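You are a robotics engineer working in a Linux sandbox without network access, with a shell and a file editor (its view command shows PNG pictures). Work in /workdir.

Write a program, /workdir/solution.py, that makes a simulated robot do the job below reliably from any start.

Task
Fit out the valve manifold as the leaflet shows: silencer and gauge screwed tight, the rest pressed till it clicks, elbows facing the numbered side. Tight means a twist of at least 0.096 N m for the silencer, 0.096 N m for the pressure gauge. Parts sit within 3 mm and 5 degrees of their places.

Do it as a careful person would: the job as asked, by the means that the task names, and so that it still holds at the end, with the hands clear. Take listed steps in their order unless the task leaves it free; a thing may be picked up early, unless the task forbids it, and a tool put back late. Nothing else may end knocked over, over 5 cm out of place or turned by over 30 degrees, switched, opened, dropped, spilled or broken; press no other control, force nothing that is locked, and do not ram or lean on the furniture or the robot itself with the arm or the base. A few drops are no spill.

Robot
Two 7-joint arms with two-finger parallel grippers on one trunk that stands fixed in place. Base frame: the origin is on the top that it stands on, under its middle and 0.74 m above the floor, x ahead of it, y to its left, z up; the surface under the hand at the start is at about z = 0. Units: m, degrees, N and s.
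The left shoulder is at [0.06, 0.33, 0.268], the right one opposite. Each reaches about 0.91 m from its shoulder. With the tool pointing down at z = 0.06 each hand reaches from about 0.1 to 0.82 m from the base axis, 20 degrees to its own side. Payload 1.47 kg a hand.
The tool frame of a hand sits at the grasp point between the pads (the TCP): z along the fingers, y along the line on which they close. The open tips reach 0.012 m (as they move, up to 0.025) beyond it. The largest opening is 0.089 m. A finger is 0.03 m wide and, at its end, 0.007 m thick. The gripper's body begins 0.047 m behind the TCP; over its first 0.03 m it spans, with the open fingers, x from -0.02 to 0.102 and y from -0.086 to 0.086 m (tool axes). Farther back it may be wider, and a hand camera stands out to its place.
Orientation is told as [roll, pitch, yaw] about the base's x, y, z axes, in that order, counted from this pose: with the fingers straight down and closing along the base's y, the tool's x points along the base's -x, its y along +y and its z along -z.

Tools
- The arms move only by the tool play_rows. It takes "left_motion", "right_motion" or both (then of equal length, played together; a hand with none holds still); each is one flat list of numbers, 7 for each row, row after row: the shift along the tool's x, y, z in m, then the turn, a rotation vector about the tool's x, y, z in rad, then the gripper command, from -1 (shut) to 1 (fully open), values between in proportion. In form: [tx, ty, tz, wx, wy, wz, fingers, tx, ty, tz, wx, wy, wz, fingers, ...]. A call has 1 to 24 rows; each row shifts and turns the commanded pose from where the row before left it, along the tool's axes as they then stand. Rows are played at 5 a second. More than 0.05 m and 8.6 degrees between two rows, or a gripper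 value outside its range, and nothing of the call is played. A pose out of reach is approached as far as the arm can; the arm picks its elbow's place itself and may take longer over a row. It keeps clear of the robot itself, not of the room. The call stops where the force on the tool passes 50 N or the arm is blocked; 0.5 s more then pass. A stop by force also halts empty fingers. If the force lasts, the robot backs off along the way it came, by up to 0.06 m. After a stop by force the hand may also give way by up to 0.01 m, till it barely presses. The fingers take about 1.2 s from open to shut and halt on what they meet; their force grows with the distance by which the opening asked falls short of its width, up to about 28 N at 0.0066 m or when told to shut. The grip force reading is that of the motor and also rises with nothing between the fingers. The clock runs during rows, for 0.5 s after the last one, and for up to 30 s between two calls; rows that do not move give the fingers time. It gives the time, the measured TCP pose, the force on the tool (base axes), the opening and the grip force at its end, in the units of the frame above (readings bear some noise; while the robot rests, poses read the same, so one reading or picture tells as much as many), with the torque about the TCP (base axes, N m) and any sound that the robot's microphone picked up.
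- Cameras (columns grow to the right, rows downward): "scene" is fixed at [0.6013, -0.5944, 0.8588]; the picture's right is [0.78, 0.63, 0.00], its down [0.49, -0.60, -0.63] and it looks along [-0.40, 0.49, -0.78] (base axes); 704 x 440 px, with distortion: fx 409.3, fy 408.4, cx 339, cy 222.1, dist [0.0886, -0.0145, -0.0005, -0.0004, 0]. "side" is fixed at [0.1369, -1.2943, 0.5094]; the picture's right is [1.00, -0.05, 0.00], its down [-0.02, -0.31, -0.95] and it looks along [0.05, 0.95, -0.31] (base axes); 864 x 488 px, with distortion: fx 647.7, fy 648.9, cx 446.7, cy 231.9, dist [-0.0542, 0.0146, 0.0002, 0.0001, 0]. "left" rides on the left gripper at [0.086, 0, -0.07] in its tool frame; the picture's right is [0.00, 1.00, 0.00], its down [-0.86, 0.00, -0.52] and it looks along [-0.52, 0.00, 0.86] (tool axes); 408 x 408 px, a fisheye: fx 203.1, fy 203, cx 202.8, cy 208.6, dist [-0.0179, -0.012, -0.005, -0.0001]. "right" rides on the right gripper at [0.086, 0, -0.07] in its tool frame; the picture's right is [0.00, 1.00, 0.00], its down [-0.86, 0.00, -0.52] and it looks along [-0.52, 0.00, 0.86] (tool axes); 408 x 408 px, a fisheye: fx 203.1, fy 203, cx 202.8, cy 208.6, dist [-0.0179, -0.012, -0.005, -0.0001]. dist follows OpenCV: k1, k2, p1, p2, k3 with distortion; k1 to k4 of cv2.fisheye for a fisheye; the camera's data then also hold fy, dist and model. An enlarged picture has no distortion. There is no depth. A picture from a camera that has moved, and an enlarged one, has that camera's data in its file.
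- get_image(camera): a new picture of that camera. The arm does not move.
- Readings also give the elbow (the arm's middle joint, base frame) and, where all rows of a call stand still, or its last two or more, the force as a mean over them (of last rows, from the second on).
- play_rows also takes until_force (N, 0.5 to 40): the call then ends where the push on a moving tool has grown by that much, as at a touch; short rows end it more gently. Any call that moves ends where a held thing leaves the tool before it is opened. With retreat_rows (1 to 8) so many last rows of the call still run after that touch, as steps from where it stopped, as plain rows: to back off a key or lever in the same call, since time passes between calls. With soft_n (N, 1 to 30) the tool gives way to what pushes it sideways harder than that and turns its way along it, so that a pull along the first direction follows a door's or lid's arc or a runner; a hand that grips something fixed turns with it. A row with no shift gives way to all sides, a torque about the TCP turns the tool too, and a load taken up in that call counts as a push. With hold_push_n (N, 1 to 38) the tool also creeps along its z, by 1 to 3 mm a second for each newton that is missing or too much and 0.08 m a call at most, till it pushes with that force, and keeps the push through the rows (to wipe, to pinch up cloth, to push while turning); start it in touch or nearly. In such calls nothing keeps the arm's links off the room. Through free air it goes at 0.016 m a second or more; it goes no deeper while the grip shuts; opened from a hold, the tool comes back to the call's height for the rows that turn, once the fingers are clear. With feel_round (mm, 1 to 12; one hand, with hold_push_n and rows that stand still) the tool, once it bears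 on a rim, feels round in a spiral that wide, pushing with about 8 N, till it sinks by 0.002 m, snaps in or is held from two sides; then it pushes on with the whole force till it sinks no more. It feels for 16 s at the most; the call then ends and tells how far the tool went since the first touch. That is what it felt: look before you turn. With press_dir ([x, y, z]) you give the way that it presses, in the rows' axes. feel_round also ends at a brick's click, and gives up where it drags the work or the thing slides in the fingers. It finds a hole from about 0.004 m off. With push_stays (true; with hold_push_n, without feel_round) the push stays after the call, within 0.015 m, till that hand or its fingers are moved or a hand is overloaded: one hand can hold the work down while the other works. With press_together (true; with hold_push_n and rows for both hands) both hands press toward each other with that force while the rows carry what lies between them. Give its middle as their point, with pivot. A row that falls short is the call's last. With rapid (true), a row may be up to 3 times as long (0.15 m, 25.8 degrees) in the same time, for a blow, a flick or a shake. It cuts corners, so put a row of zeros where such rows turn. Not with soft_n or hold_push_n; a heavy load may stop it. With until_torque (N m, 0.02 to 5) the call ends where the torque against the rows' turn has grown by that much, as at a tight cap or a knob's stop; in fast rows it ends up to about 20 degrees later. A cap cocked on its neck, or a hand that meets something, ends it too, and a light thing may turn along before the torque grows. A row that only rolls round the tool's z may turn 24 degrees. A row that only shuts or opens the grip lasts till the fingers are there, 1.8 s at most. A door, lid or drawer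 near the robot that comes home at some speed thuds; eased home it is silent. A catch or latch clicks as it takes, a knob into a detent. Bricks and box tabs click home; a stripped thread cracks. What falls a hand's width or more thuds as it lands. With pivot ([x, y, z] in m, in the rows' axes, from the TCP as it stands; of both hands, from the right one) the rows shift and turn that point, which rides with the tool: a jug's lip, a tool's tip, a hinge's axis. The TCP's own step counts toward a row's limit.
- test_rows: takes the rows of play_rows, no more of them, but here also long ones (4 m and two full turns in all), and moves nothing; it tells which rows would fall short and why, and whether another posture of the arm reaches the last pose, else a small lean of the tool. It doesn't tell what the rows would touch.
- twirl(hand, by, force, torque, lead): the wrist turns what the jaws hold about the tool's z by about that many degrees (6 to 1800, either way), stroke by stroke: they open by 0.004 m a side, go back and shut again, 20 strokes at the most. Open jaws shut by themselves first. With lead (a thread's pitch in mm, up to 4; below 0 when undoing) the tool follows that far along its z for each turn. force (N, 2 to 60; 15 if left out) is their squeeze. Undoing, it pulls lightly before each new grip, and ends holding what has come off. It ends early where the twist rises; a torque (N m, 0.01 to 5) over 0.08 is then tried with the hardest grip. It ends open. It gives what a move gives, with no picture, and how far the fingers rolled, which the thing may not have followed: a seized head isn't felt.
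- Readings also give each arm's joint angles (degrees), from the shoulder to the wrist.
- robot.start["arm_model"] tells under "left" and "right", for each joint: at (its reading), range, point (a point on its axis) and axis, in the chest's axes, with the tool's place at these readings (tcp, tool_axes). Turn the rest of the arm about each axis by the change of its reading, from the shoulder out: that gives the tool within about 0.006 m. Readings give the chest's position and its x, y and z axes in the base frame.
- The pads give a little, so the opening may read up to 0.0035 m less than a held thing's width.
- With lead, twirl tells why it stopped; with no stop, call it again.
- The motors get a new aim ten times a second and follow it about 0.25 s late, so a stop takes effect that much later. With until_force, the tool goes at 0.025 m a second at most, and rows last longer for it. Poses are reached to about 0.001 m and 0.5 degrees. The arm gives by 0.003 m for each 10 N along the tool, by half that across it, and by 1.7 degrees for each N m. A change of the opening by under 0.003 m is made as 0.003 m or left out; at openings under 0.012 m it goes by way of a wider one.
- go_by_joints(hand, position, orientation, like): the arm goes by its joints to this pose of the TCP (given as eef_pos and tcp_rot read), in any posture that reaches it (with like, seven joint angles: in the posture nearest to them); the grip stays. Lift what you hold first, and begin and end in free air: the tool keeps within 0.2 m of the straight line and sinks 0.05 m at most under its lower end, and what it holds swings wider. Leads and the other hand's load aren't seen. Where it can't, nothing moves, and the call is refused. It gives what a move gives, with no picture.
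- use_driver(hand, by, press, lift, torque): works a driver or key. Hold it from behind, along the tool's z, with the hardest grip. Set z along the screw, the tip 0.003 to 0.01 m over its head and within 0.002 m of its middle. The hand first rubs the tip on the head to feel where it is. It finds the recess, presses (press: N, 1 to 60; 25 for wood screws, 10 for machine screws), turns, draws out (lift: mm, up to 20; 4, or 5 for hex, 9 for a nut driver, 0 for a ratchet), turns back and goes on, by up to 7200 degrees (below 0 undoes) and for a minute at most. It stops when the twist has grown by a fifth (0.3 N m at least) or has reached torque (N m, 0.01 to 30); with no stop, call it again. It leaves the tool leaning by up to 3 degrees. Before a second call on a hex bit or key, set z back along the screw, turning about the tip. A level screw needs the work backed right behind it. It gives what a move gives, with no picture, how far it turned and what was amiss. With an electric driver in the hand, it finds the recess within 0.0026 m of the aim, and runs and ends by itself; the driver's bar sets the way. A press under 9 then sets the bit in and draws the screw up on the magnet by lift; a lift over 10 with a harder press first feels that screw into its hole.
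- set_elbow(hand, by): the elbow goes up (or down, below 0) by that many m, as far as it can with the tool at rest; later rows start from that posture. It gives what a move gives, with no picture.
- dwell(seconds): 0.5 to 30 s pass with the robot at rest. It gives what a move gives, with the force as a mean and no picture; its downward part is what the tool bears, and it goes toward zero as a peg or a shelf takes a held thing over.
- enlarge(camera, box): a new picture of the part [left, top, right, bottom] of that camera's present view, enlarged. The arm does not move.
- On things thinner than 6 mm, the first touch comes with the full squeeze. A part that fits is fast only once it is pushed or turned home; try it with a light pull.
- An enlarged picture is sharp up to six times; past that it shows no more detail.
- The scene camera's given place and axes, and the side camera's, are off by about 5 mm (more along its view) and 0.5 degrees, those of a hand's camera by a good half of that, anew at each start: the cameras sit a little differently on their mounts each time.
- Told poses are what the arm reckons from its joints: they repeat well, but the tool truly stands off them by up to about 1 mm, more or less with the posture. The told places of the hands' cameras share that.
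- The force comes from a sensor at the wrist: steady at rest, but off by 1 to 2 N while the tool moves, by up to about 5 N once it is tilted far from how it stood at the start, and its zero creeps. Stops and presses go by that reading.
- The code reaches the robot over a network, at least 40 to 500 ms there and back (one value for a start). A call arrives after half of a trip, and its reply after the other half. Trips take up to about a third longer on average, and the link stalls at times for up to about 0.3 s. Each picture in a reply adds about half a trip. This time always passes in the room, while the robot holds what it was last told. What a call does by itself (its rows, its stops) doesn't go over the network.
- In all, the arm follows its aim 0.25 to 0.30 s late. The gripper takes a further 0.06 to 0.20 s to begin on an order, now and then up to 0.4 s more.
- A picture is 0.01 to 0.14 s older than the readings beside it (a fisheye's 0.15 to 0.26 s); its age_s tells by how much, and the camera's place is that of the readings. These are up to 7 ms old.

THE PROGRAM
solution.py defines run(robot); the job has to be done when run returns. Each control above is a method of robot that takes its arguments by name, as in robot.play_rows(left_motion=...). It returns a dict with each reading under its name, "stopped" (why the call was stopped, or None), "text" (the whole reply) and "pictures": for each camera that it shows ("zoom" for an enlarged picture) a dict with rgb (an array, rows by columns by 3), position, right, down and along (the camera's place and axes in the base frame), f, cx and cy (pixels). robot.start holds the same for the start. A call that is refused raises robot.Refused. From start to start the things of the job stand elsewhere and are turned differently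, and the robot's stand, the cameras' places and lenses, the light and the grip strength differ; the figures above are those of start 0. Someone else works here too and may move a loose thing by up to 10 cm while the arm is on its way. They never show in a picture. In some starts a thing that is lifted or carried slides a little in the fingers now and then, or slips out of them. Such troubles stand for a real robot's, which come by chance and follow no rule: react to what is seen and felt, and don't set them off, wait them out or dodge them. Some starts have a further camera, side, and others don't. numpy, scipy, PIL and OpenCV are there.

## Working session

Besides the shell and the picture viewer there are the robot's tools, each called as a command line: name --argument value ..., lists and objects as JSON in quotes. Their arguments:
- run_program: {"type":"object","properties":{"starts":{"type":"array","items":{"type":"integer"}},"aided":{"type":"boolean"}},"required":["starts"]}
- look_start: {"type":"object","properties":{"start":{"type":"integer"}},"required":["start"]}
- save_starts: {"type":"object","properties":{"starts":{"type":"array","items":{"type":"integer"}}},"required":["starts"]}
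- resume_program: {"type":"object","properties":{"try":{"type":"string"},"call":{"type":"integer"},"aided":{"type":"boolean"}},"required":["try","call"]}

Start 0 reads:
t: 0.0
left_eef_pos: [0.4181, 0.1981, 0.2714]
left_tcp_rot: [0.0, 0.1, 0.0]
left_contact_force: [0.0, 0.0, 0.0]
left_torque: [0.0, 0.0, 0.0]
left_grip_width: 0.0888
left_grasp_force: 0.1
left_joint angles: [38.1, -19.1, -15.7, 128.3, -5.4, 70.3, -155.0]
left_elbow: [0.031, 0.3709, 0.5611]
right_eef_pos: [0.3727, -0.1197, 0.3474]
right_tcp_rot: [0.0, 0.0, 0.1]
right_contact_force: [0.0, 0.0, 0.0]
right_torque: [0.0, 0.0, 0.0]
right_grip_width: 0.0888
right_grasp_force: 0.0
right_joint angles: [60.7, -21.5, -21.6, 117.0, -7.8, 83.1, -138.6]
right_elbow: [0.047, -0.3929, 0.559]
chest position: [-0.0001, -0.0, 0.2682]
chest axes: [[1.0, 0.0004, 0.0], [-0.0004, 1.0, 0.0], [0.0, 0.0, 1.0]]
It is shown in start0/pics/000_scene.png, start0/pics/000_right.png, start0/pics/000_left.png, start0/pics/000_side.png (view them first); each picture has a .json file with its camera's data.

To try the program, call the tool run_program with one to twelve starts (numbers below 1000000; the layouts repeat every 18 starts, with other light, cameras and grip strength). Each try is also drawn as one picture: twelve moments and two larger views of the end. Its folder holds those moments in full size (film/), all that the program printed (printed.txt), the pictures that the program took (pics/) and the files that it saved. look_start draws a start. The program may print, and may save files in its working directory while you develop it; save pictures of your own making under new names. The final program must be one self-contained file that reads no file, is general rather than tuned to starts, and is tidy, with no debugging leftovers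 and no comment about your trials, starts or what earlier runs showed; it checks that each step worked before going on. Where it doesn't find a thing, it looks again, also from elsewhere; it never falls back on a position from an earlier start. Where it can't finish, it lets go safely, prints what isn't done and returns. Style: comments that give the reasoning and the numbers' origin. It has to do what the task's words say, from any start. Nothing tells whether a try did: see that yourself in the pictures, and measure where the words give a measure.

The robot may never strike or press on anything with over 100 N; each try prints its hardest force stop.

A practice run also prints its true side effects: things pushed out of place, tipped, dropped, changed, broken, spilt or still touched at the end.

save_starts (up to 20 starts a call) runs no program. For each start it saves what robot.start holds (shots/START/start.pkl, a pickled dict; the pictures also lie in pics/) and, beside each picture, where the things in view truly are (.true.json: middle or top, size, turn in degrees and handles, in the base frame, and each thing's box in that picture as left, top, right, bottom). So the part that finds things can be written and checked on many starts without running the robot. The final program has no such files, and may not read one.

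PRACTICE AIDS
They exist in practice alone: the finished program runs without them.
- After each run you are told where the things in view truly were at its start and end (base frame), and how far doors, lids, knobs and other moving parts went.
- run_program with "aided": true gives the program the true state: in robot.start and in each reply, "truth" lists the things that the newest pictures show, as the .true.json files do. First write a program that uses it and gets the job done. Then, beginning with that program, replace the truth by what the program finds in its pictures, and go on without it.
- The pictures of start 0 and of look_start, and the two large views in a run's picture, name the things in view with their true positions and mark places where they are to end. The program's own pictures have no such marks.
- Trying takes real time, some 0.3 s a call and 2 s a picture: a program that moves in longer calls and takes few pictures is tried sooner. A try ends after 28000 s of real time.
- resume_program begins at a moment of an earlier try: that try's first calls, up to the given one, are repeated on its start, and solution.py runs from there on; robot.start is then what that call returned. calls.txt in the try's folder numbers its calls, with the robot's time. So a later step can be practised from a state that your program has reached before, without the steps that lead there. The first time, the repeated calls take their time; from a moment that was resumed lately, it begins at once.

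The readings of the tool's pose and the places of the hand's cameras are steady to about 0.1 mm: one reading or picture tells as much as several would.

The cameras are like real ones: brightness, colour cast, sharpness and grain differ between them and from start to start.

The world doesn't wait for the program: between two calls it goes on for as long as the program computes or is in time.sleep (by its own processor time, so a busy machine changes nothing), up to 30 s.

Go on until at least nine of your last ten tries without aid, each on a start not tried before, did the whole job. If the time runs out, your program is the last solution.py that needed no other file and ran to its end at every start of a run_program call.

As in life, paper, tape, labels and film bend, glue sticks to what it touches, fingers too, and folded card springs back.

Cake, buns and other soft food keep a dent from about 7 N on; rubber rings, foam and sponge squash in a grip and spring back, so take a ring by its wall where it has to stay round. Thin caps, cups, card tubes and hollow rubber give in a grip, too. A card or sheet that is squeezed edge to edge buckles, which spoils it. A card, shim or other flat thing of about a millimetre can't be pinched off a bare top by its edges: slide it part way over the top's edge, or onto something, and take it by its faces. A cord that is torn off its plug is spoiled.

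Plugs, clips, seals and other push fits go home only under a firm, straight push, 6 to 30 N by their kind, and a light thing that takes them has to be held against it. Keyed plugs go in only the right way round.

```bash
cd /workdir; ls -laR . | head -50; for f in start0/pics/*.json; do echo $f; cat $f; echo; done; nproc; free -g; python3 -c "import cv2, numpy, scipy; print(cv2.__version__, numpy.__version__, scipy.__version__)"
```

```text
.:
total 16
drwxr-xr-x  4 agent agent 4096 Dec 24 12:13 .
drwxr-xr-x 22 root  root  4096 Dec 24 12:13 ..
drwxr-xr-x  2 agent agent 4096 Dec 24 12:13 pics
drwxr-xr-x  3 agent agent 4096 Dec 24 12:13 start0

./pics:
total 8
drwxr-xr-x 2 agent agent 4096 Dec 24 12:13 .
drwxr-xr-x 4 agent agent 4096 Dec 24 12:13 ..

./start0:
total 12
drwxr-xr-x 3 agent agent 4096 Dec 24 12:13 .
drwxr-xr-x 4 agent agent 4096 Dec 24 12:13 ..
drwxr-xr-x 2 agent agent 4096 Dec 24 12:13 pics

./start0/pics:
total 1540
drwxr-xr-x 2 agent agent   4096 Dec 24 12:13 .
drwxr-xr-x 3 agent agent   4096 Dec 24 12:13 ..
-rw-r--r-- 1 agent agent    269 Jan  1  1970 000_left.json
-rw-r--r-- 1 agent agent 246350 Jan  1  1970 000_left.png
-rw-r--r-- 1 agent agent    268 Jan  1  1970 000_right.json
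-rw-r--r-- 1 agent agent 213769 Jan  1  1970 000_right.png
-rw-r--r-- 1 agent agent    276 Jan  1  1970 000_scene.json
-rw-r--r-- 1 agent agent 482407 Jan  1  1970 000_scene.png
-rw-r--r-- 1 agent agent    276 Jan  1  1970 000_side.json
-rw-r--r-- 1 agent agent 599103 Jan  1  1970 000_side.png
start0/pics/000_left.json
{"position": [0.3327, 0.1972, 0.3416], "right": [-0.001, 1.0, 0.0012], "down": [0.8559, 0.0003, 0.517], "along": [0.517, 0.0016, -0.8559], "f": 203.1, "cx": 202.8, "cy": 208.6, "fy": 203.0, "dist": [-0.0179, -0.012, -0.005, -0.0001], "model": "fisheye", "age_s": 0.226}
start0/pics/000_right.json
{"position": [0.285, -0.1197, 0.4179], "right": [-0.0021, 1.0, 0.0015], "down": [0.855, 0.001, 0.5187], "along": [0.5187, 0.0024, -0.855], "f": 203.1, "cx": 202.8, "cy": 208.6, "fy": 203.0, "dist": [-0.0179, -0.012, -0.005, -0.0001], "model": "fisheye", "age_s": 0.24}
start0/pics/000_scene.json
{"position": [0.6013, -0.5944, 0.8588], "right": [0.7751, 0.6319, 0.0], "down": [0.49, -0.6011, -0.6313], "along": [-0.3989, 0.4893, -0.7756], "f": 409.3, "cx": 339.0, "cy": 222.1, "fy": 408.4, "dist": [0.0886, -0.0145, -0.0005, -0.0004, 0], "model": "radial", "age_s": 0.092}
start0/pics/000_side.json
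{"position": [0.1369, -1.2943, 0.5094], "right": [0.9987, -0.0514, 0.0], "down": [-0.0161, -0.3136, -0.9494], "along": [0.0488, 0.9482, -0.314], "f": 647.7, "cx": 446.7, "cy": 231.9, "fy": 648.9, "dist": [-0.0542, 0.0146, 0.0002, 0.0001, 0], "model": "radial", "age_s": 0.099}
2
               total        used        free      shared  buff/cache   available
Mem:               3           0           3           0           0           3
Swap:              0           0           0
4.12.0 2.3.5 1.16.1
```

View /workdir/start0/pics/000_scene.png

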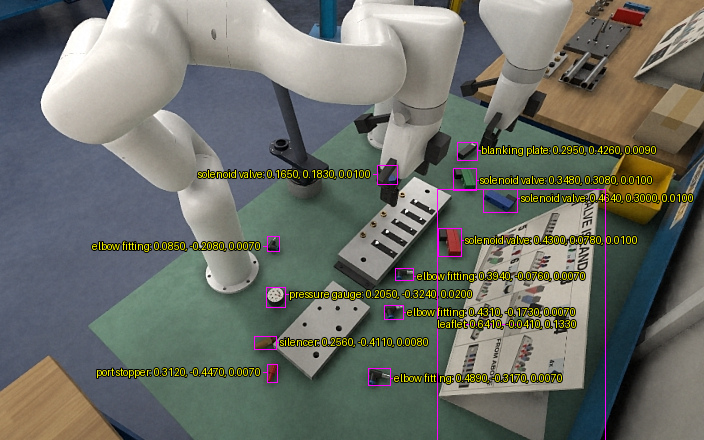

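View /workdir/start0/pics/000_right.png

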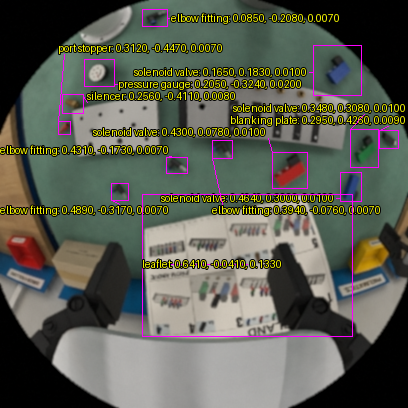

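View /workdir/start0/pics/000_left.png

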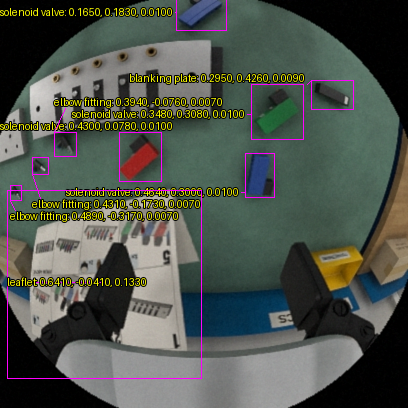

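View /workdir/start0/pics/000_side.png

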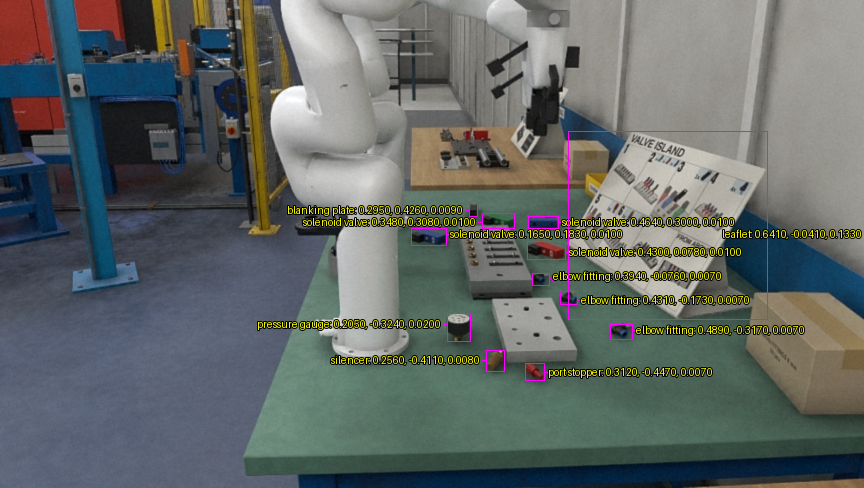

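save_starts --starts '[0,1,2,3,4,5,6,7,8,9,10,11,12,13,14,15,16,17]'

```text
shots/0: start.pkl, pics/000_scene.true.json, pics/000_right.true.json, pics/000_left.true.json, pics/000_side.true.json
shots/1: start.pkl, pics/000_scene.true.json, pics/000_right.true.json, pics/000_left.true.json, pics/000_side.true.json
shots/2: start.pkl, pics/000_scene.true.json, pics/000_right.true.json, pics/000_left.true.json, pics/000_side.true.json
shots/3: start.pkl, pics/000_scene.true.json, pics/000_right.true.json, pics/000_left.true.json, pics/000_side.true.json
shots/4: start.pkl, pics/000_scene.true.json, pics/000_right.true.json, pics/000_left.true.json, pics/000_side.true.json
shots/5: start.pkl, pics/000_scene.true.json, pics/000_right.true.json, pics/000_left.true.json, pics/000_side.true.json
shots/6: start.pkl, pics/000_scene.true.json, pics/000_right.true.json, pics/000_left.true.json, pics/000_side.true.json
shots/7: start.pkl, pics/000_scene.true.json, pics/000_right.true.json, pics/000_left.true.json, pics/000_side.true.json
shots/8: start.pkl, pics/000_scene.true.json, pics/000_right.true.json, pics/000_left.true.json, pics/000_side.true.json
shots/9: start.pkl, pics/000_scene.true.json, pics/000_right.true.json, pics/000_left.true.json, pics/000_side.true.json
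shots/10: start.pkl, pics/000_scene.true.json, pics/000_right.true.json, pics/000_left.true.json, pics/000_side.true.json
shots/11: start.pkl, pics/000_scene.true.json, pics/000_right.true.json, pics/000_left.true.json, pics/000_side.true.json
shots/12: start.pkl, pics/000_scene.true.json, pics/000_right.true.json, pics/000_left.true.json, pics/000_side.true.json
shots/13: start.pkl, pics/000_scene.true.json, pics/000_right.true.json, pics/000_left.true.json, pics/000_side.true.json
shots/14: start.pkl, pics/000_scene.true.json, pics/000_right.true.json, pics/000_left.true.json, pics/000_side.true.json
shots/15: start.pkl, pics/000_scene.true.json, pics/000_right.true.json, pics/000_left.true.json, pics/000_side.true.json
shots/16: start.pkl, pics/000_scene.true.json, pics/000_right.true.json, pics/000_left.true.json, pics/000_side.true.json
shots/17: start.pkl, pics/000_scene.true.json, pics/000_right.true.json, pics/000_left.true.json, pics/000_side.true.json
```

```bash
cd /workdir; ls shots/0 shots/0/pics; cat shots/0/pics/000_scene.true.json; echo; python3 -c "
import pickle
d=pickle.load(open('shots/0/start.pkl','rb'))
for k,v in d.items():
    if k=='pictures':
        for c,p in v.items(): print(c,{a:(b if a!='rgb' else b.shape) for a,b in p.items()})
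    else: print(k,repr(v))
"
```

```text
shots/0:
pics
start.pkl

shots/0/pics:
000_left.json
000_left.png
000_left.true.json
000_right.json
000_right.png
000_right.true.json
000_scene.json
000_scene.png
000_scene.true.json
000_side.json
000_side.png
000_side.true.json
{"time_s": 0.0, "things": [{"name": "solenoid valve", "centre": [0.464, 0.3, 0.01], "size": [0.02, 0.072, 0.046], "yaw": -128.0, "tilt": 90, "foot_top_z": [0.0, 0.02], "box": [483, 189, 517, 212]}, {"name": "solenoid valve", "centre": [0.43, 0.078, 0.01], "size": [0.02, 0.072, 0.046], "yaw": 3.0, "tilt": 90, "foot_top_z": [0.0, 0.02], "box": [438, 228, 461, 256]}, {"name": "solenoid valve", "centre": [0.165, 0.183, 0.01], "size": [0.02, 0.072, 0.046], "yaw": 14.0, "tilt": 90, "foot_top_z": [0.0, 0.02], "box": [377, 165, 397, 184]}, {"name": "blanking plate", "centre": [0.295, 0.426, 0.009], "size": [0.02, 0.072, 0.018], "yaw": -8.0, "tilt": 0, "foot_top_z": [0.0, 0.018], "box": [457, 142, 477, 160]}, {"name": "solenoid valve", "centre": [0.348, 0.308, 0.01], "size": [0.02, 0.072, 0.046], "yaw": 8.0, "tilt": 90, "foot_top_z": [0.0, 0.02], "box": [453, 168, 476, 190]}, {"name": "elbow fitting", "centre": [0.431, -0.173, 0.007], "size": [0.014, 0.029, 0.042], "yaw": 139.0, "tilt": 90, "foot_top_z": [0.0, 0.014], "box": [384, 305, 403, 319]}, {"name": "elbow fitting", "centre": [0.085, -0.208, 0.007], "size": [0.014, 0.029, 0.042], "yaw": -160.0, "tilt": 90, "foot_top_z": [0.0, 0.014], "box": [267, 236, 279, 251]}, {"name": "elbow fitting", "centre": [0.394, -0.076, 0.007], "size": [0.014, 0.029, 0.042], "yaw": 120.0, "tilt": 90, "foot_top_z": [0.0, 0.014], "box": [395, 268, 413, 280]}, {"name": "elbow fitting", "centre": [0.489, -0.317, 0.007], "size": [0.014, 0.029, 0.042], "yaw": 114.0, "tilt": 90, "foot_top_z":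 [0.0, 0.014], "box": [368, 368, 390, 385]}, {"name": "port stopper", "centre": [0.312, -0.447, 0.007], "size": [0.014, 0.014, 0.034], "yaw": -65.0, "tilt": 90, "foot_top_z": [0.0, 0.014], "box": [267, 364, 277, 382]}, {"name": "pressure gauge", "centre": [0.205, -0.324, 0.02], "size": [0.04, 0.04, 0.039], "yaw": 154.0, "tilt": 0, "foot_top_z": [0.0, 0.039], "box": [266, 287, 285, 307]}, {"name": "silencer", "centre": [0.256, -0.411, 0.008], "size": [0.02, 0.017, 0.044], "yaw": -27.0, "tilt": 92, "foot_top_z": [-0.001, 0.018], "box": [254, 336, 276, 349]}, {"name": "leaflet", "centre": [0.641, -0.041, 0.133], "size": [0.42, 0.193, 0.265], "yaw": -76.0, "tilt": 0, "foot_top_z": [0.0, 0.265], "box": [437, 189, 605, 448]}]}
stopped None
text 't: 0.0\nleft_eef_pos: [0.4181, 0.1981, 0.2714]\nleft_tcp_rot: [0.0, 0.1, 0.0]\nleft_contact_force: [0.0, 0.0, 0.0]\nleft_torque: [0.0, 0.0, 0.0]\nleft_grip_width: 0.0888\nleft_grasp_force: 0.1\nleft_joint angles: [38.1, -19.1, -15.7, 128.3, -5.4, 70.3, -155.0]\nleft_elbow: [0.031, 0.3709, 0.5611]\nright_eef_pos: [0.3727, -0.1197, 0.3474]\nright_tcp_rot: [0.0, 0.0, 0.1]\nright_contact_force: [0.0, 0.0, 0.0]\nright_torque: [0.0, 0.0, 0.0]\nright_grip_width: 0.0888\nright_grasp_force: 0.0\nright_joint angles: [60.7, -21.5, -21.6, 117.0, -7.8, 83.1, -138.6]\nright_elbow: [0.047, -0.3929, 0.559]\nchest position: [-0.0001, -0.0, 0.2682]\nchest axes: [[1.0, 0.0004, 0.0], [-0.0004, 1.0, 0.0], [0.0, 0.0, 1.0]]'
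t 0.0
left_eef_pos [0.4181, 0.1981, 0.2714]
left_tcp_rot [0.0, 0.1, 0.0]
left_contact_force [0.0, 0.0, 0.0]
left_torque [0.0, 0.0, 0.0]
left_grip_width 0.0888
left_grasp_force 0.1
left_joint angles [38.1, -19.1, -15.7, 128.3, -5.4, 70.3, -155.0]
left_elbow [0.031, 0.3709, 0.5611]
right_eef_pos [0.3727, -0.1197, 0.3474]
right_tcp_rot [0.0, 0.0, 0.1]
right_contact_force [0.0, 0.0, 0.0]
right_torque [0.0, 0.0, 0.0]
right_grip_width 0.0888
right_grasp_force 0.0
right_joint angles [60.7, -21.5, -21.6, 117.0, -7.8, 83.1, -138.6]
right_elbow [0.047, -0.3929, 0.559]
chest position [-0.0001, -0.0, 0.2682]
chest axes [[1.0, 0.0004, 0.0], [-0.0004, 1.0, 0.0], [0.0, 0.0, 1.0]]
scene {'position': array([ 0.6013, -0.5944,  0.8588]), 'right': array([0.7751, 0.6319, 0.    ]), 'down': array([ 0.49  , -0.6011, -0.6313]), 'along': array([-0.3989,  0.4893, -0.7756]), 'f': 409.3, 'cx': 339.0, 'cy': 222.1, 'fy': 408.4, 'dist': array([ 0.0886, -0.0145, -0.0005, -0.0004,  0.    ]), 'model': 'radial', 'age_s': 0.092, 'rgb': (440, 704, 3)}
right {'position': array([ 0.285 , -0.1197,  0.4179]), 'right': array([-0.0021,  1.    ,  0.0015]), 'down': array([0.855 , 0.001 , 0.5187]), 'along': array([ 0.5187,  0.0024, -0.855 ]), 'f': 203.1, 'cx': 202.8, 'cy': 208.6, 'fy': 203.0, 'dist': array([-0.0179, -0.012 , -0.005 , -0.0001]), 'model': 'fisheye', 'age_s': 0.24, 'rgb': (408, 408, 3)}
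left {'position': array([0.3327, 0.1972, 0.3416]), 'right': array([-0.001 ,  1.    ,  0.0012]), 'down': array([8.559e-01, 3.000e-04, 5.170e-01]), 'along': array([ 0.517 ,  0.0016, -0.8559]), 'f': 203.1, 'cx': 202.8, 'cy': 208.6, 'fy': 203.0, 'dist': array([-0.0179, -0.012 , -0.005 , -0.0001]), 'model': 'fisheye', 'age_s': 0.226, 'rgb': (408, 408, 3)}
side {'position': array([ 0.1369, -1.2943,  0.5094]), 'right': array([ 0.9987, -0.0514,  0.    ]), 'down': array([-0.0161, -0.3136, -0.9494]), 'along': array([ 0.0488,  0.9482, -0.314 ]), 'f': 647.7, 'cx': 446.7, 'cy': 231.9, 'fy': 648.9, 'dist': array([-0.0542,  0.0146,  0.0002,  0.0001,  0.    ]), 'model': 'radial', 'age_s': 0.099, 'rgb': (488, 864, 3)}
arm_model {'left': {'at': [38.11, -19.12, -15.72, 128.3, -5.39, 70.28, -154.96], 'range': [[-175.0, 175.0], [-116.0, 118.0], [-175.0, 175.0], [-3.0, 181.0], [-175.0, 175.0], [-95.0, 178.0], [-175.0, 175.0]], 'point': [[0.06, 0.33, 0.0], [0.06, 0.33, 0.0], [-0.0155, 0.3892, 0.2769], [0.0308, 0.3709, 0.2934], [0.3496, 0.2301, 0.2502], [0.3496, 0.2301, 0.2502], [0.4184, 0.1979, 0.1531]], 'axis': [[0.0, 0.0, -1.0], [0.6171, 0.7869, 0.0], [0.2577, -0.2021, -0.9449], [0.3925, 0.9154, -0.0888], [-0.8526, 0.3984, 0.3383], [0.4232, 0.906, -0.0003], [0.001, -0.0001, 1.0]], 'slides': [False, False, False, False, False, False, False], 'tcp': [0.4182, 0.1979, 0.0033], 'tool_axes': [[-1.0, 0.0, 0.001], [0.0, 1.0, 0.0001], [-0.001, 0.0001, -1.0]]}, 'right': {'at': [60.74, -21.49, -21.63, 116.98, -7.82, 83.12, -138.62], 'range': [[-175.0, 175.0], [-116.0, 118.0], [-175.0, 175.0], [-3.0, 181.0], [-175.0, 175.0], [-95.0, 178.0], [-175.0, 175.0]], 'point': [[0.06, -0.33, 0.0], [0.06, -0.33, 0.0], [0.0075, -0.4236, 0.2727], [0.0466, -0.3935, 0.2905], [0.3155, -0.1704, 0.3261], [0.3155, -0.1704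, 0.3261], [0.3725, -0.1201, 0.2292]], 'axis': [[0.0, 0.0, 1.0], [-0.8724, 0.4888, 0.0], [-0.1791, -0.3196, 0.9305], [-0.6433, 0.7536, 0.1351], [0.7446, 0.6568, -0.1186], [-0.6615, 0.7499, 0.0], [0.0008, 0.0007, -1.0]], 'slides': [False, False, False, False, False, False, False], 'tcp': [0.3727, -0.1199, 0.0794], 'tool_axes': [[-1.0, -0.0007, -0.0008], [-0.0007, 1.0, 0.0007], [0.0008, 0.0007, -1.0]]}}
```

```bash
cd /workdir; python3 -c "
from PIL import Image
for k in range(3):
    W=Image.new('RGB',(704*2,440*3))
    for i in range(6):
        W.paste(Image.open(f'shots/{k*6+i}/pics/000_scene.png'),((i%2)*704,(i//2)*440))
    W.save(f'/tmp/m{k}.png')
"
```

```text
(no output)
```

View /tmp/m0.png

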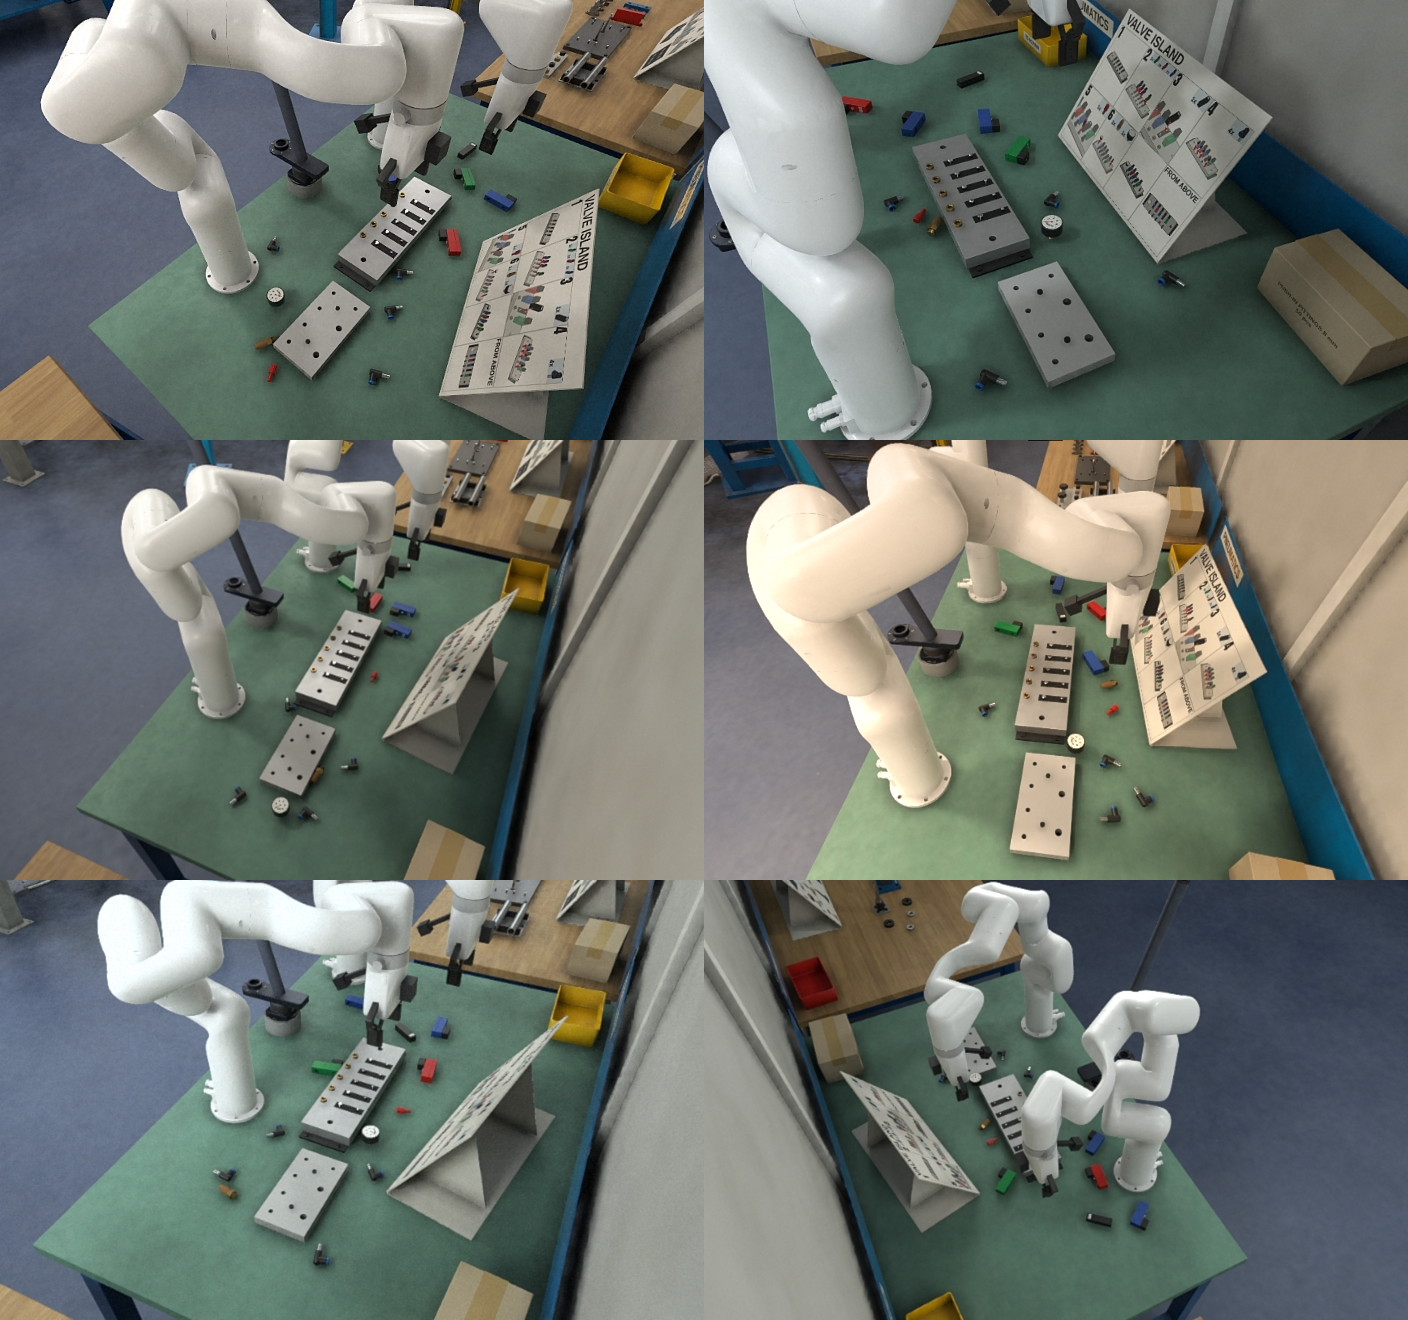

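View /tmp/m1.png

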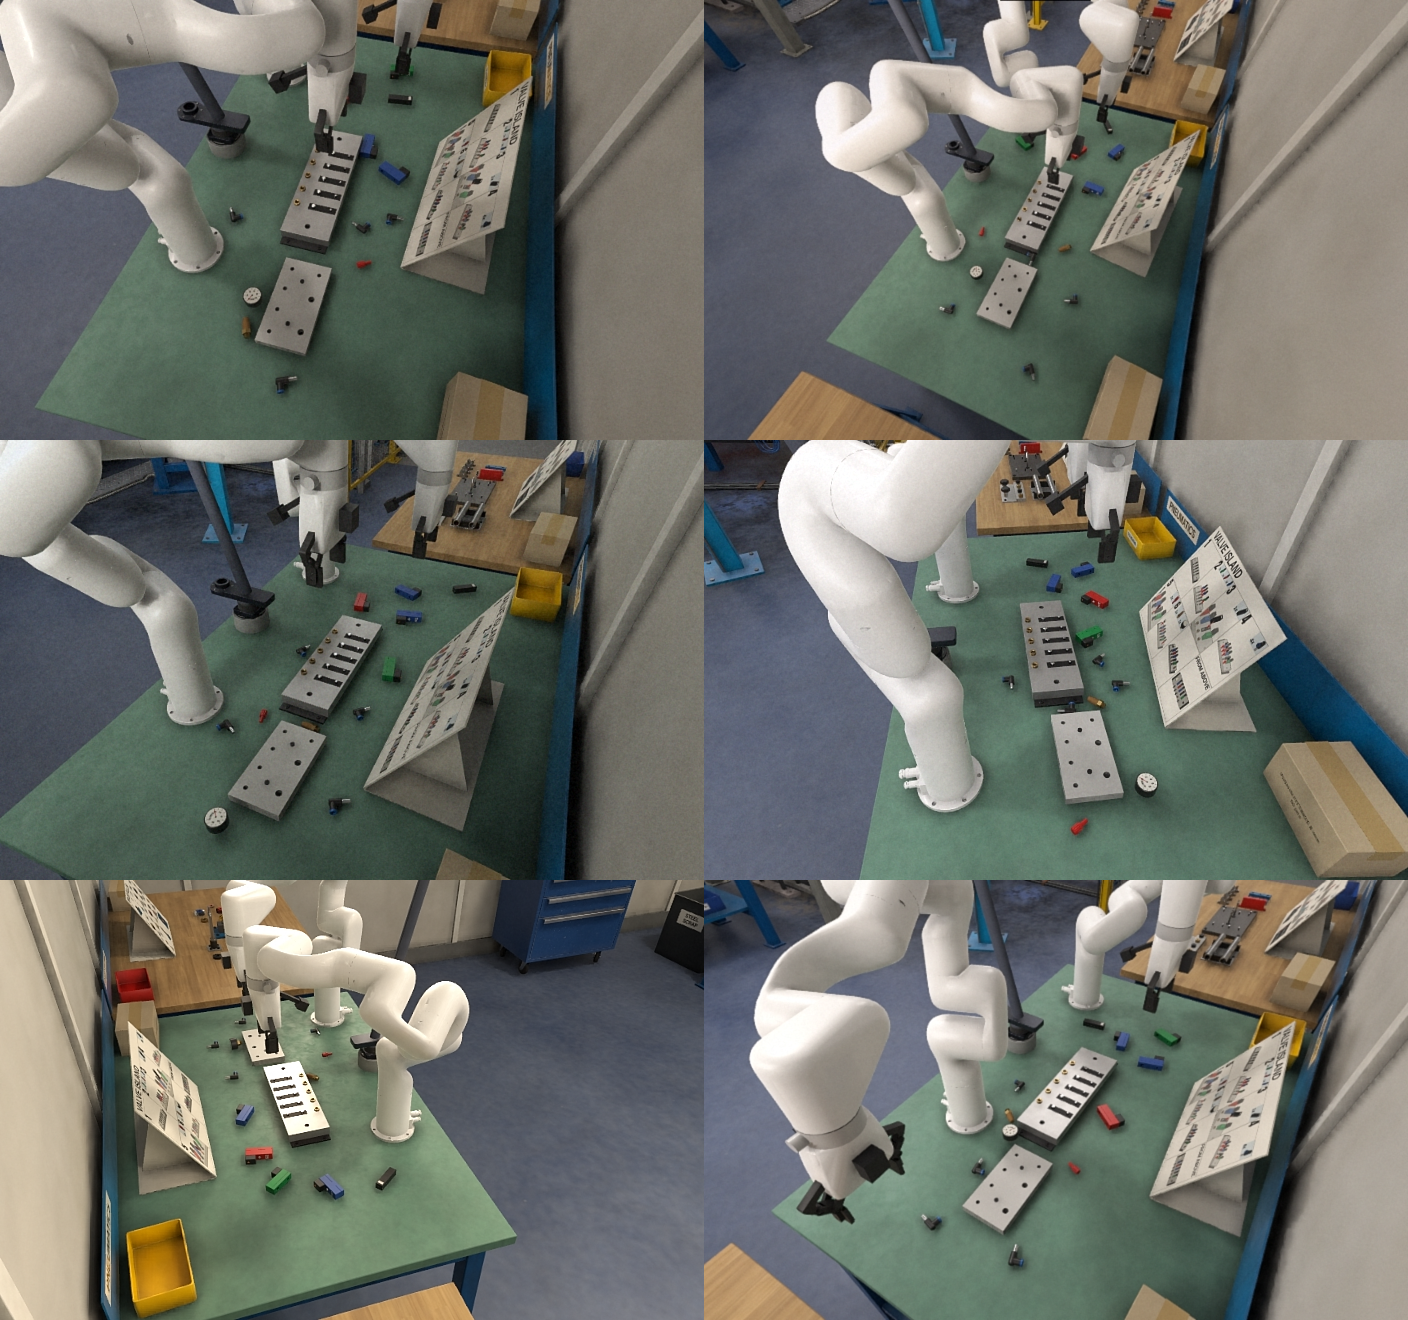

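View /tmp/m2.png

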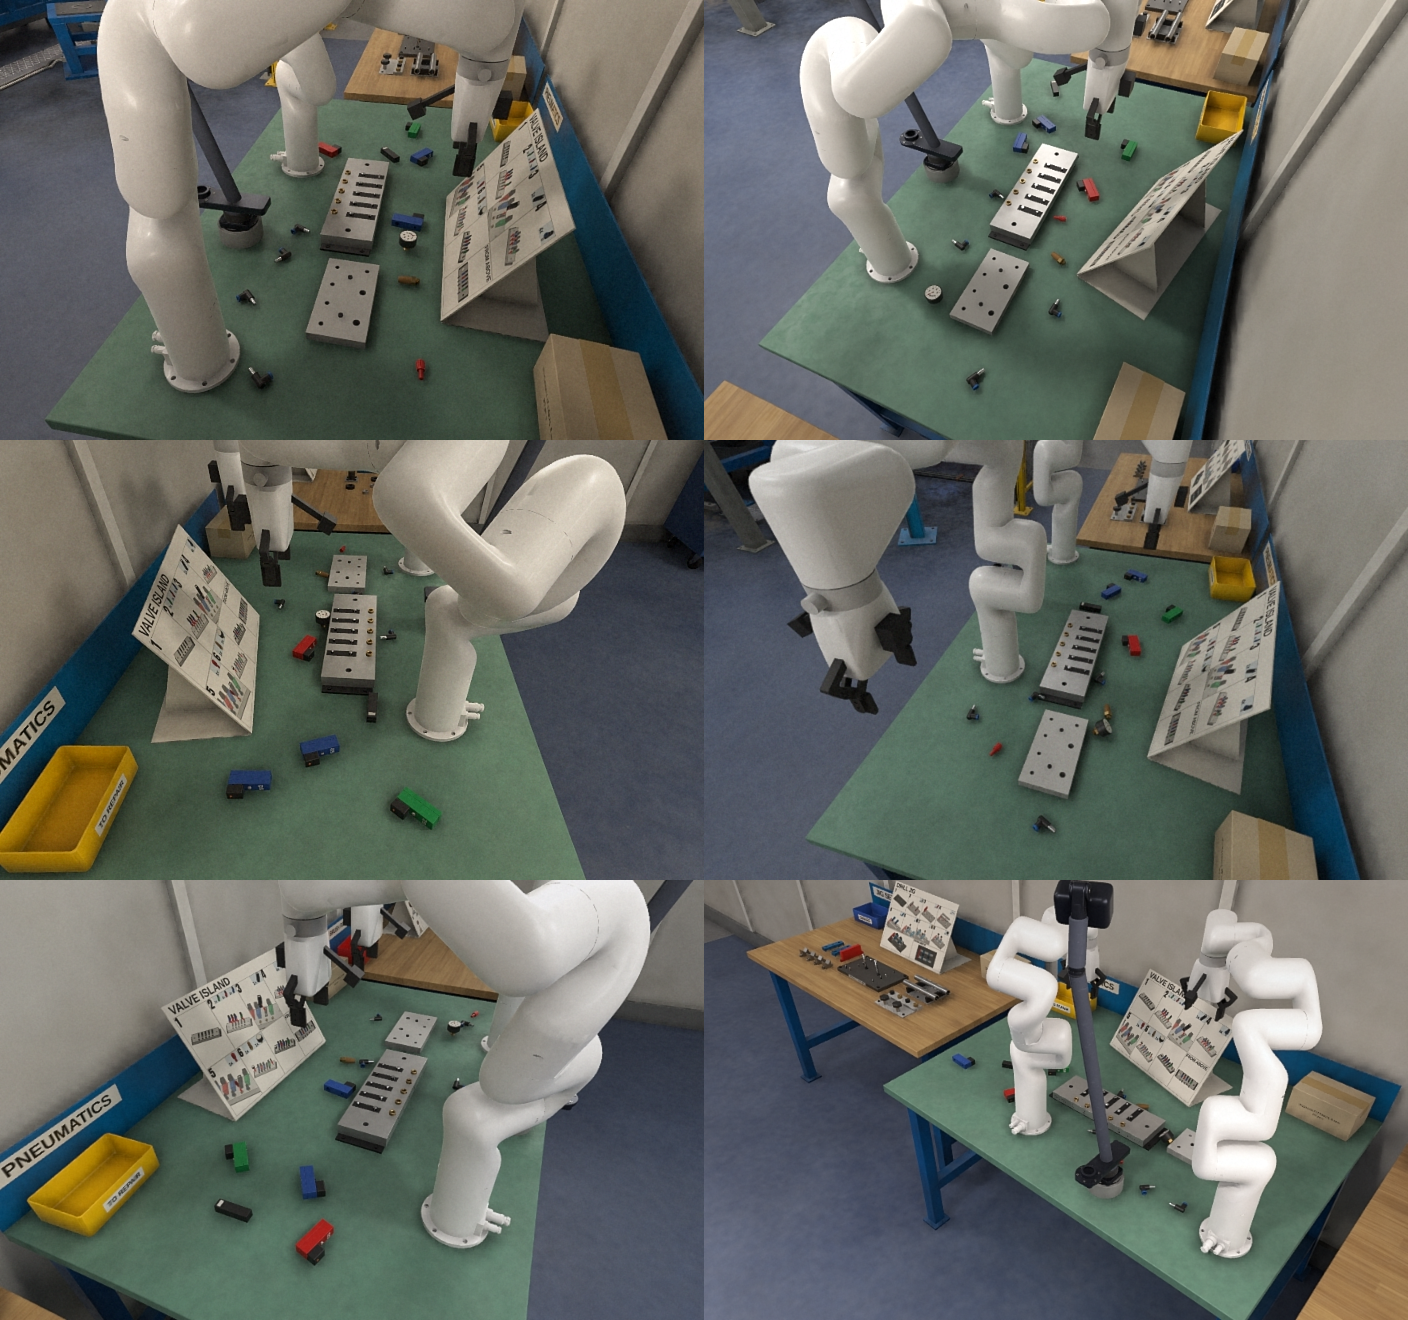

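```bash
cd /workdir; python3 -c "
import json,glob,pickle
for s in range(18):
    d=pickle.load(open(f'shots/{s}/start.pkl','rb'))
    print('START',s,d['left_eef_pos'],d['right_eef_pos'],d['left_tcp_rot'],d['right_tcp_rot'],d['chest position'],list(d['pictures']))
    seen={}
    for f in glob.glob(f'shots/{s}/pics/*.true.json'):
        for t in json.load(open(f))['things']:
            seen[(t['name'],tuple(t['centre']))]=t
    print('   '+'; '.join(f\"{t['name'].split()[-1][:5]} {t['centre'][0]:.2f},{t['centre'][1]:.2f} y{t['yaw']:.0f} t{t.get('tilt')}\" for k,t in sorted(seen.items())))
"
```

```text
START 0 [0.4181, 0.1981, 0.2714] [0.3727, -0.1197, 0.3474] [0.0, 0.1, 0.0] [0.0, 0.0, 0.1] [-0.0001, -0.0, 0.2682] ['scene', 'right', 'left', 'side']
   plate 0.29,0.43 y-8 t0; fitti 0.09,-0.21 y-160 t90; fitti 0.39,-0.08 y120 t90; fitti 0.43,-0.17 y139 t90; fitti 0.49,-0.32 y114 t90; leafl 0.64,-0.04 y-76 t0; stopp 0.31,-0.45 y-65 t90; gauge 0.20,-0.32 y154 t0; silen 0.26,-0.41 y-27 t92; valve 0.17,0.18 y14 t90; valve 0.35,0.31 y8 t90; valve 0.43,0.08 y3 t90; valve 0.46,0.30 y-128 t90
START 1 [0.3837, 0.259, 0.3401] [0.4623, -0.0218, 0.3195] [0.0, 0.0, 0.1] [0.0, 0.0, 0.0] [0.0, 0.0001, 0.268] ['scene', 'right', 'left', 'side']
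   plate 0.46,0.46 y-76 t0; fitti 0.17,0.08 y97 t90; fitti 0.20,-0.37 y40 t90; fitti 0.46,-0.04 y122 t90; fitti 0.55,-0.32 y22 t90; leafl 0.65,-0.06 y-91 t0; stopp 0.20,0.02 y46 t90; gauge 0.41,-0.13 y-70 t0; silen 0.22,-0.02 y143 t92; valve 0.16,0.45 y17 t90; valve 0.26,0.33 y-72 t90; valve 0.43,0.26 y130 t90; valve 0.46,0.13 y98 t90
START 2 [0.418, 0.1986, 0.2604] [0.3822, -0.0846, 0.2936] [-0.1, -0.1, 0.0] [0.0, 0.0, 0.0] [0.0, 0.0, 0.268] ['scene', 'right', 'left', 'side']
   plate 0.32,0.40 y-72 t0; fitti 0.24,-0.27 y-150 t90; fitti 0.24,-0.56 y-25 t90; fitti 0.42,-0.54 y75 t90; fitti 0.45,-0.38 y-62 t90; leafl 0.62,-0.08 y-97 t0; stopp 0.41,-0.10 y-89 t90; gauge 0.36,-0.55 y12 t0; silen 0.40,-0.44 y-8 t92; valve 0.19,0.26 y-147 t90; valve 0.29,0.20 y-38 t90; valve 0.40,0.19 y55 t90; valve 0.41,0.10 y47 t90
START 3 [0.465, 0.2053, 0.2624] [0.4469, -0.1212, 0.255] [0.0, 0.0, 0.1] [0.0, 0.0, -0.1] [0.0002, 0.0001, 0.268] ['scene', 'right', 'left', 'side']
   plate 0.31,0.24 y-163 t0; fitti 0.16,-0.14 y119 t90; fitti 0.46,-0.36 y-80 t90; fitti 0.46,-0.25 y66 t90; fitti 0.53,-0.32 y-150 t90; leafl 0.63,0.02 y-85 t0; stopp 0.47,-0.11 y-133 t90; gauge 0.38,-0.23 y-82 t0; silen 0.46,-0.03 y-68 t92; valve 0.16,0.16 y-138 t90; valve 0.28,0.38 y-40 t90; valve 0.42,0.05 y174 t90; valve 0.43,0.27 y-174 t90
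START 4 [0.4621, 0.0327, 0.2715] [0.3908, -0.2482, 0.2748] [-0.1, -0.1, 0.1] [0.0, 0.0, 0.0] [0.0002, -0.0, 0.2678] ['scene', 'right', 'left', 'side']
   plate 0.32,0.10 y-124 t0; fitti 0.15,-0.53 y-96 t90; fitti 0.19,-0.38 y-48 t90; fitti 0.43,-0.62 y-163 t90; fitti 0.44,-0.39 y-138 t90; leafl 0.62,-0.24 y-101 t0; stopp 0.43,-0.19 y17 t90; gauge 0.40,-0.31 y119 t0; silen 0.19,-0.57 y-103 t92; valve 0.15,0.19 y-126 t90; valve 0.20,-0.12 y-113 t90; valve 0.41,0.16 y150 t90; valve 0.43,-0.03 y-25 t90
START 5 [0.3841, 0.3583, 0.2881] [0.4626, -0.0019, 0.2734] [0.0, 0.0, 0.0] [0.0, 0.0, 0.0] [0.0002, -0.0002, 0.2679] ['scene', 'right', 'left', 'side']
   plate 0.23,0.42 y-130 t0; fitti 0.18,-0.14 y-50 t90; fitti 0.19,-0.00 y155 t90; fitti 0.24,-0.25 y150 t90; fitti 0.44,-0.24 y-138 t90; leafl 0.63,0.01 y-78 t0; stopp 0.40,0.05 y-174 t90; gauge 0.36,-0.18 y24 t0; silen 0.40,-0.02 y-60 t92; valve 0.11,0.46 y-87 t90; valve 0.12,0.19 y88 t90; valve 0.17,0.30 y138 t90; valve 0.42,0.19 y93 t90
START 6 [0.4387, 0.1481, 0.2707] [0.3506, -0.1741, 0.3286] [0.0, 0.1, 0.0] [0.0, 0.0, 0.0] [0.0001, -0.0, 0.268] ['scene', 'right', 'left', 'side']
   plate 0.43,0.30 y-83 t0; fitti 0.11,-0.21 y-146 t90; fitti 0.36,-0.57 y114 t90; fitti 0.42,-0.17 y-117 t90; fitti 0.50,-0.13 y90 t90; leafl 0.65,-0.05 y-94 t0; stopp 0.45,-0.27 y30 t90; gauge 0.24,-0.42 y24 t0; silen 0.25,-0.48 y-154 t92; valve 0.25,0.28 y-161 t90; valve 0.39,0.09 y147 t90; valve 0.41,0.42 y66 t90; valve 0.47,0.02 y-154 t90
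START 7 [0.4181, 0.1986, 0.2797] [0.3744, -0.1151, 0.2973] [0.0, 0.0, 0.0] [0.0, 0.0, 0.0] [0.0002, 0.0001, 0.2681] ['scene', 'right', 'left', 'side']
   plate 0.40,0.45 y-146 t0; fitti 0.18,-0.52 y-86 t90; fitti 0.35,-0.28 y-97 t73; fitti 0.48,-0.59 y38 t90; fitti 0.52,-0.35 y-72 t90; leafl 0.64,0.03 y-96 t0; stopp 0.15,-0.24 y105 t90; gauge 0.21,-0.39 y-105 t0; silen 0.44,-0.19 y-46 t92; valve 0.10,0.22 y-152 t90; valve 0.32,0.26 y-57 t90; valve 0.45,0.08 y50 t90; valve 0.48,0.31 y123 t90
START 8 [0.437, 0.1516, 0.2642] [0.3404, -0.1935, 0.355] [0.0, 0.0, 0.0] [0.1, 0.1, -0.1] [0.0, 0.0, 0.2682] ['scene', 'right', 'left', 'side']
   plate 0.52,0.42 y-55 t0; fitti 0.17,-0.36 y60 t90; fitti 0.20,-0.06 y151 t90; fitti 0.43,-0.20 y134 t90; fitti 0.47,-0.43 y117 t90; leafl 0.60,-0.17 y-91 t0; stopp 0.22,-0.30 y-73 t90; gauge 0.29,-0.56 y-90 t0; silen 0.34,-0.29 y-95 t92; valve 0.26,0.22 y158 t90; valve 0.36,0.34 y-144 t90; valve 0.41,0.20 y72 t90; valve 0.44,-0.04 y159 t90
START 9 [0.4029, 0.2277, 0.305] [0.3871, -0.0586, 0.3469] [0.3, -0.1, -0.3] [0.0, 0.0, 0.0] [-0.0, 0.0, 0.2679] ['scene', 'right', 'left', 'side']
   plate 0.32,0.46 y-111 t0; fitti 0.19,-0.09 y-2 t90; fitti 0.31,-0.18 y-100 t90; fitti 0.43,-0.03 y129 t90; fitti 0.46,-0.13 y79 t90; leafl 0.65,-0.07 y-99 t0; stopp 0.29,-0.45 y33 t90; gauge 0.43,-0.40 y-88 t0; silen 0.39,-0.17 y-133 t92; valve 0.37,0.33 y122 t90; valve 0.42,0.06 y79 t90; valve 0.46,0.40 y-105 t90; valve 0.47,0.22 y2 t90
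START 10 [0.3855, 0.2557, 0.3235] [0.3878, -0.0565, 0.3024] [0.0, -0.2, 0.0] [0.0, 0.0, 0.0] [-0.0, -0.0, 0.2681] ['scene', 'right', 'left', 'side']
   plate 0.15,0.52 y-52 t0; fitti 0.13,-0.24 y-179 t90; fitti 0.37,-0.40 y79 t90; fitti 0.46,-0.06 y82 t90; fitti 0.49,-0.26 y86 t90; leafl 0.67,0.17 y-90 t0; stopp 0.13,-0.09 y179 t90; gauge 0.42,-0.23 y93 t90; silen 0.21,0.02 y40 t92; valve 0.30,0.51 y165 t90; valve 0.43,0.44 y95 t90; valve 0.45,0.34 y-137 t90; valve 0.46,0.15 y113 t90
START 11 [0.3907, 0.0295, 0.2865] [0.2151, -0.6997, 0.2809] [0.0, 0.0, 0.0] [0.0, -0.1, -0.1] [0.0001, 0.0, 0.268] ['scene', 'right', 'left', 'side']
   plate 0.15,0.21 y-81 t0; fitti 0.10,-0.17 y1 t90; fitti 0.18,-0.61 y-102 t90; fitti 0.19,-0.45 y-171 t90; fitti 0.39,-0.58 y-161 t90; leafl 0.64,-0.09 y-86 t0; stopp 0.38,-0.33 y160 t90; gauge 0.20,-0.34 y-165 t0; silen 0.15,-0.28 y53 t92; valve 0.27,0.17 y-22 t90; valve 0.38,-0.14 y-160 t90; valve 0.39,0.27 y-147 t90; valve 0.39,0.13 y-109 t90
START 12 [0.3756, 0.5165, 0.3466] [0.4625, -0.0004, 0.2711] [0.0, 0.0, 0.0] [0.0, 0.0, 0.0] [-0.0002, 0.0001, 0.2681] ['scene', 'right', 'left', 'side']
   plate 0.30,0.44 y41 t0; fitti 0.09,-0.19 y48 t90; fitti 0.11,-0.06 y-36 t90; fitti 0.13,0.04 y68 t90; fitti 0.17,-0.34 y-130 t90; leafl 0.57,0.04 y-91 t0; stopp 0.43,-0.28 y-85 t90; gauge 0.39,0.03 y154 t0; silen 0.40,-0.08 y-88 t92; valve 0.11,0.43 y-154 t90; valve 0.36,0.61 y-43 t90; valve 0.38,0.13 y-132 t90; valve 0.41,0.44 y108 t90; carto 0.68,-0.33 y-94 t0
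START 13 [0.4025, 0.3509, 0.2697] [0.4625, 0.0195, 0.3261] [0.0, 0.1, 0.1] [0.0, 0.0, 0.1] [0.0001, -0.0001, 0.2679] ['scene', 'right', 'left', 'side']
   plate 0.15,0.52 y32 t0; fitti 0.19,-0.21 y-106 t90; fitti 0.20,-0.03 y68 t90; fitti 0.40,-0.50 y151 t90; fitti 0.50,-0.29 y174 t90; leafl 0.65,-0.00 y-105 t0; stopp 0.40,-0.03 y-170 t90; gauge 0.22,-0.38 y8 t0; silen 0.45,-0.16 y-112 t92; valve 0.17,0.20 y156 t90; valve 0.20,0.31 y27 t90; valve 0.43,0.09 y4 t90; valve 0.49,0.30 y-36 t90
START 14 [0.3816, 0.2623, 0.3031] [0.5255, -0.0465, 0.2623] [0.2, -0.1, 0.1] [0.1, -0.1, 0.0] [0.0002, 0.0, 0.268] ['scene', 'right', 'left', 'side']
   plate 0.19,0.32 y-2 t0; fitti 0.16,-0.29 y9 t90; fitti 0.16,0.06 y103 t90; fitti 0.25,-0.13 y-106 t96; fitti 0.47,-0.06 y176 t90; leafl 0.56,0.22 y-80 t0; stopp 0.31,-0.43 y-105 t90; gauge 0.33,0.02 y-73 t0; silen 0.36,-0.24 y-111 t92; valve 0.12,0.55 y-162 t90; valve 0.29,0.44 y-103 t90; valve 0.36,0.13 y-56 t90; valve 0.41,0.53 y-120 t90
START 15 [0.3884, -0.0484, 0.3091] [0.0692, -0.7299, 0.36] [0.0, 0.0, -0.1] [0.2, 0.0, 0.2] [-0.0, -0.0003, 0.2681] ['scene', 'right', 'left', 'side']
   plate 0.24,0.01 y89 t0; fitti 0.05,-0.51 y-175 t90; fitti 0.19,-0.42 y166 t116; fitti 0.31,-0.73 y67 t90; fitti 0.34,-0.29 y159 t90; leafl 0.61,-0.31 y-98 t0; stopp 0.15,-0.59 y-109 t90; gauge 0.37,-0.47 y178 t53; silen 0.37,-0.41 y-165 t92; valve 0.28,0.13 y-68 t90; valve 0.36,0.25 y33 t90; valve 0.40,-0.14 y-18 t90; valve 0.49,0.05 y-67 t90
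START 16 [0.4208, 0.1916, 0.3057] [0.4367, -0.1518, 0.2764] [0.1, 0.0, 0.0] [0.0, 0.1, 0.1] [-0.0, 0.0, 0.2678] ['scene', 'right', 'left', 'side']
   plate 0.46,0.49 y-88 t0; fitti 0.14,-0.09 y2 t90; fitti 0.18,-0.41 y-102 t90; fitti 0.40,-0.09 y-65 t90; fitti 0.47,-0.35 y118 t90; leafl 0.68,0.04 y-96 t0; stopp 0.17,-0.49 y71 t90; gauge 0.21,-0.35 y55 t0; silen 0.45,-0.08 y-74 t92; valve 0.27,0.48 y-51 t90; valve 0.35,0.36 y-1 t90; valve 0.42,0.05 y47 t90; valve 0.53,0.37 y-176 t90
START 17 [0.3772, 0.3983, 0.3083] [0.4619, 0.0248, 0.3403] [-0.1, -0.1, 0.0] [0.0, -0.2, 0.0] [0.0001, 0.0001, 0.2679] ['scene', 'right', 'left', 'side']
   plate 0.23,0.57 y-155 t0; fitti 0.06,-0.10 y46 t90; fitti 0.07,-0.19 y-176 t90; fitti 0.15,0.15 y-154 t90; fitti 0.36,0.20 y104 t90; leafl 0.60,0.18 y-107 t0; stopp 0.09,0.03 y129 t90; gauge 0.26,-0.04 y0 t53; silen 0.34,0.11 y40 t92; valve 0.12,0.45 y30 t90; valve 0.14,0.72 y141 t90; valve 0.32,0.44 y7 t90; valve 0.34,0.56 y-119 t90
```

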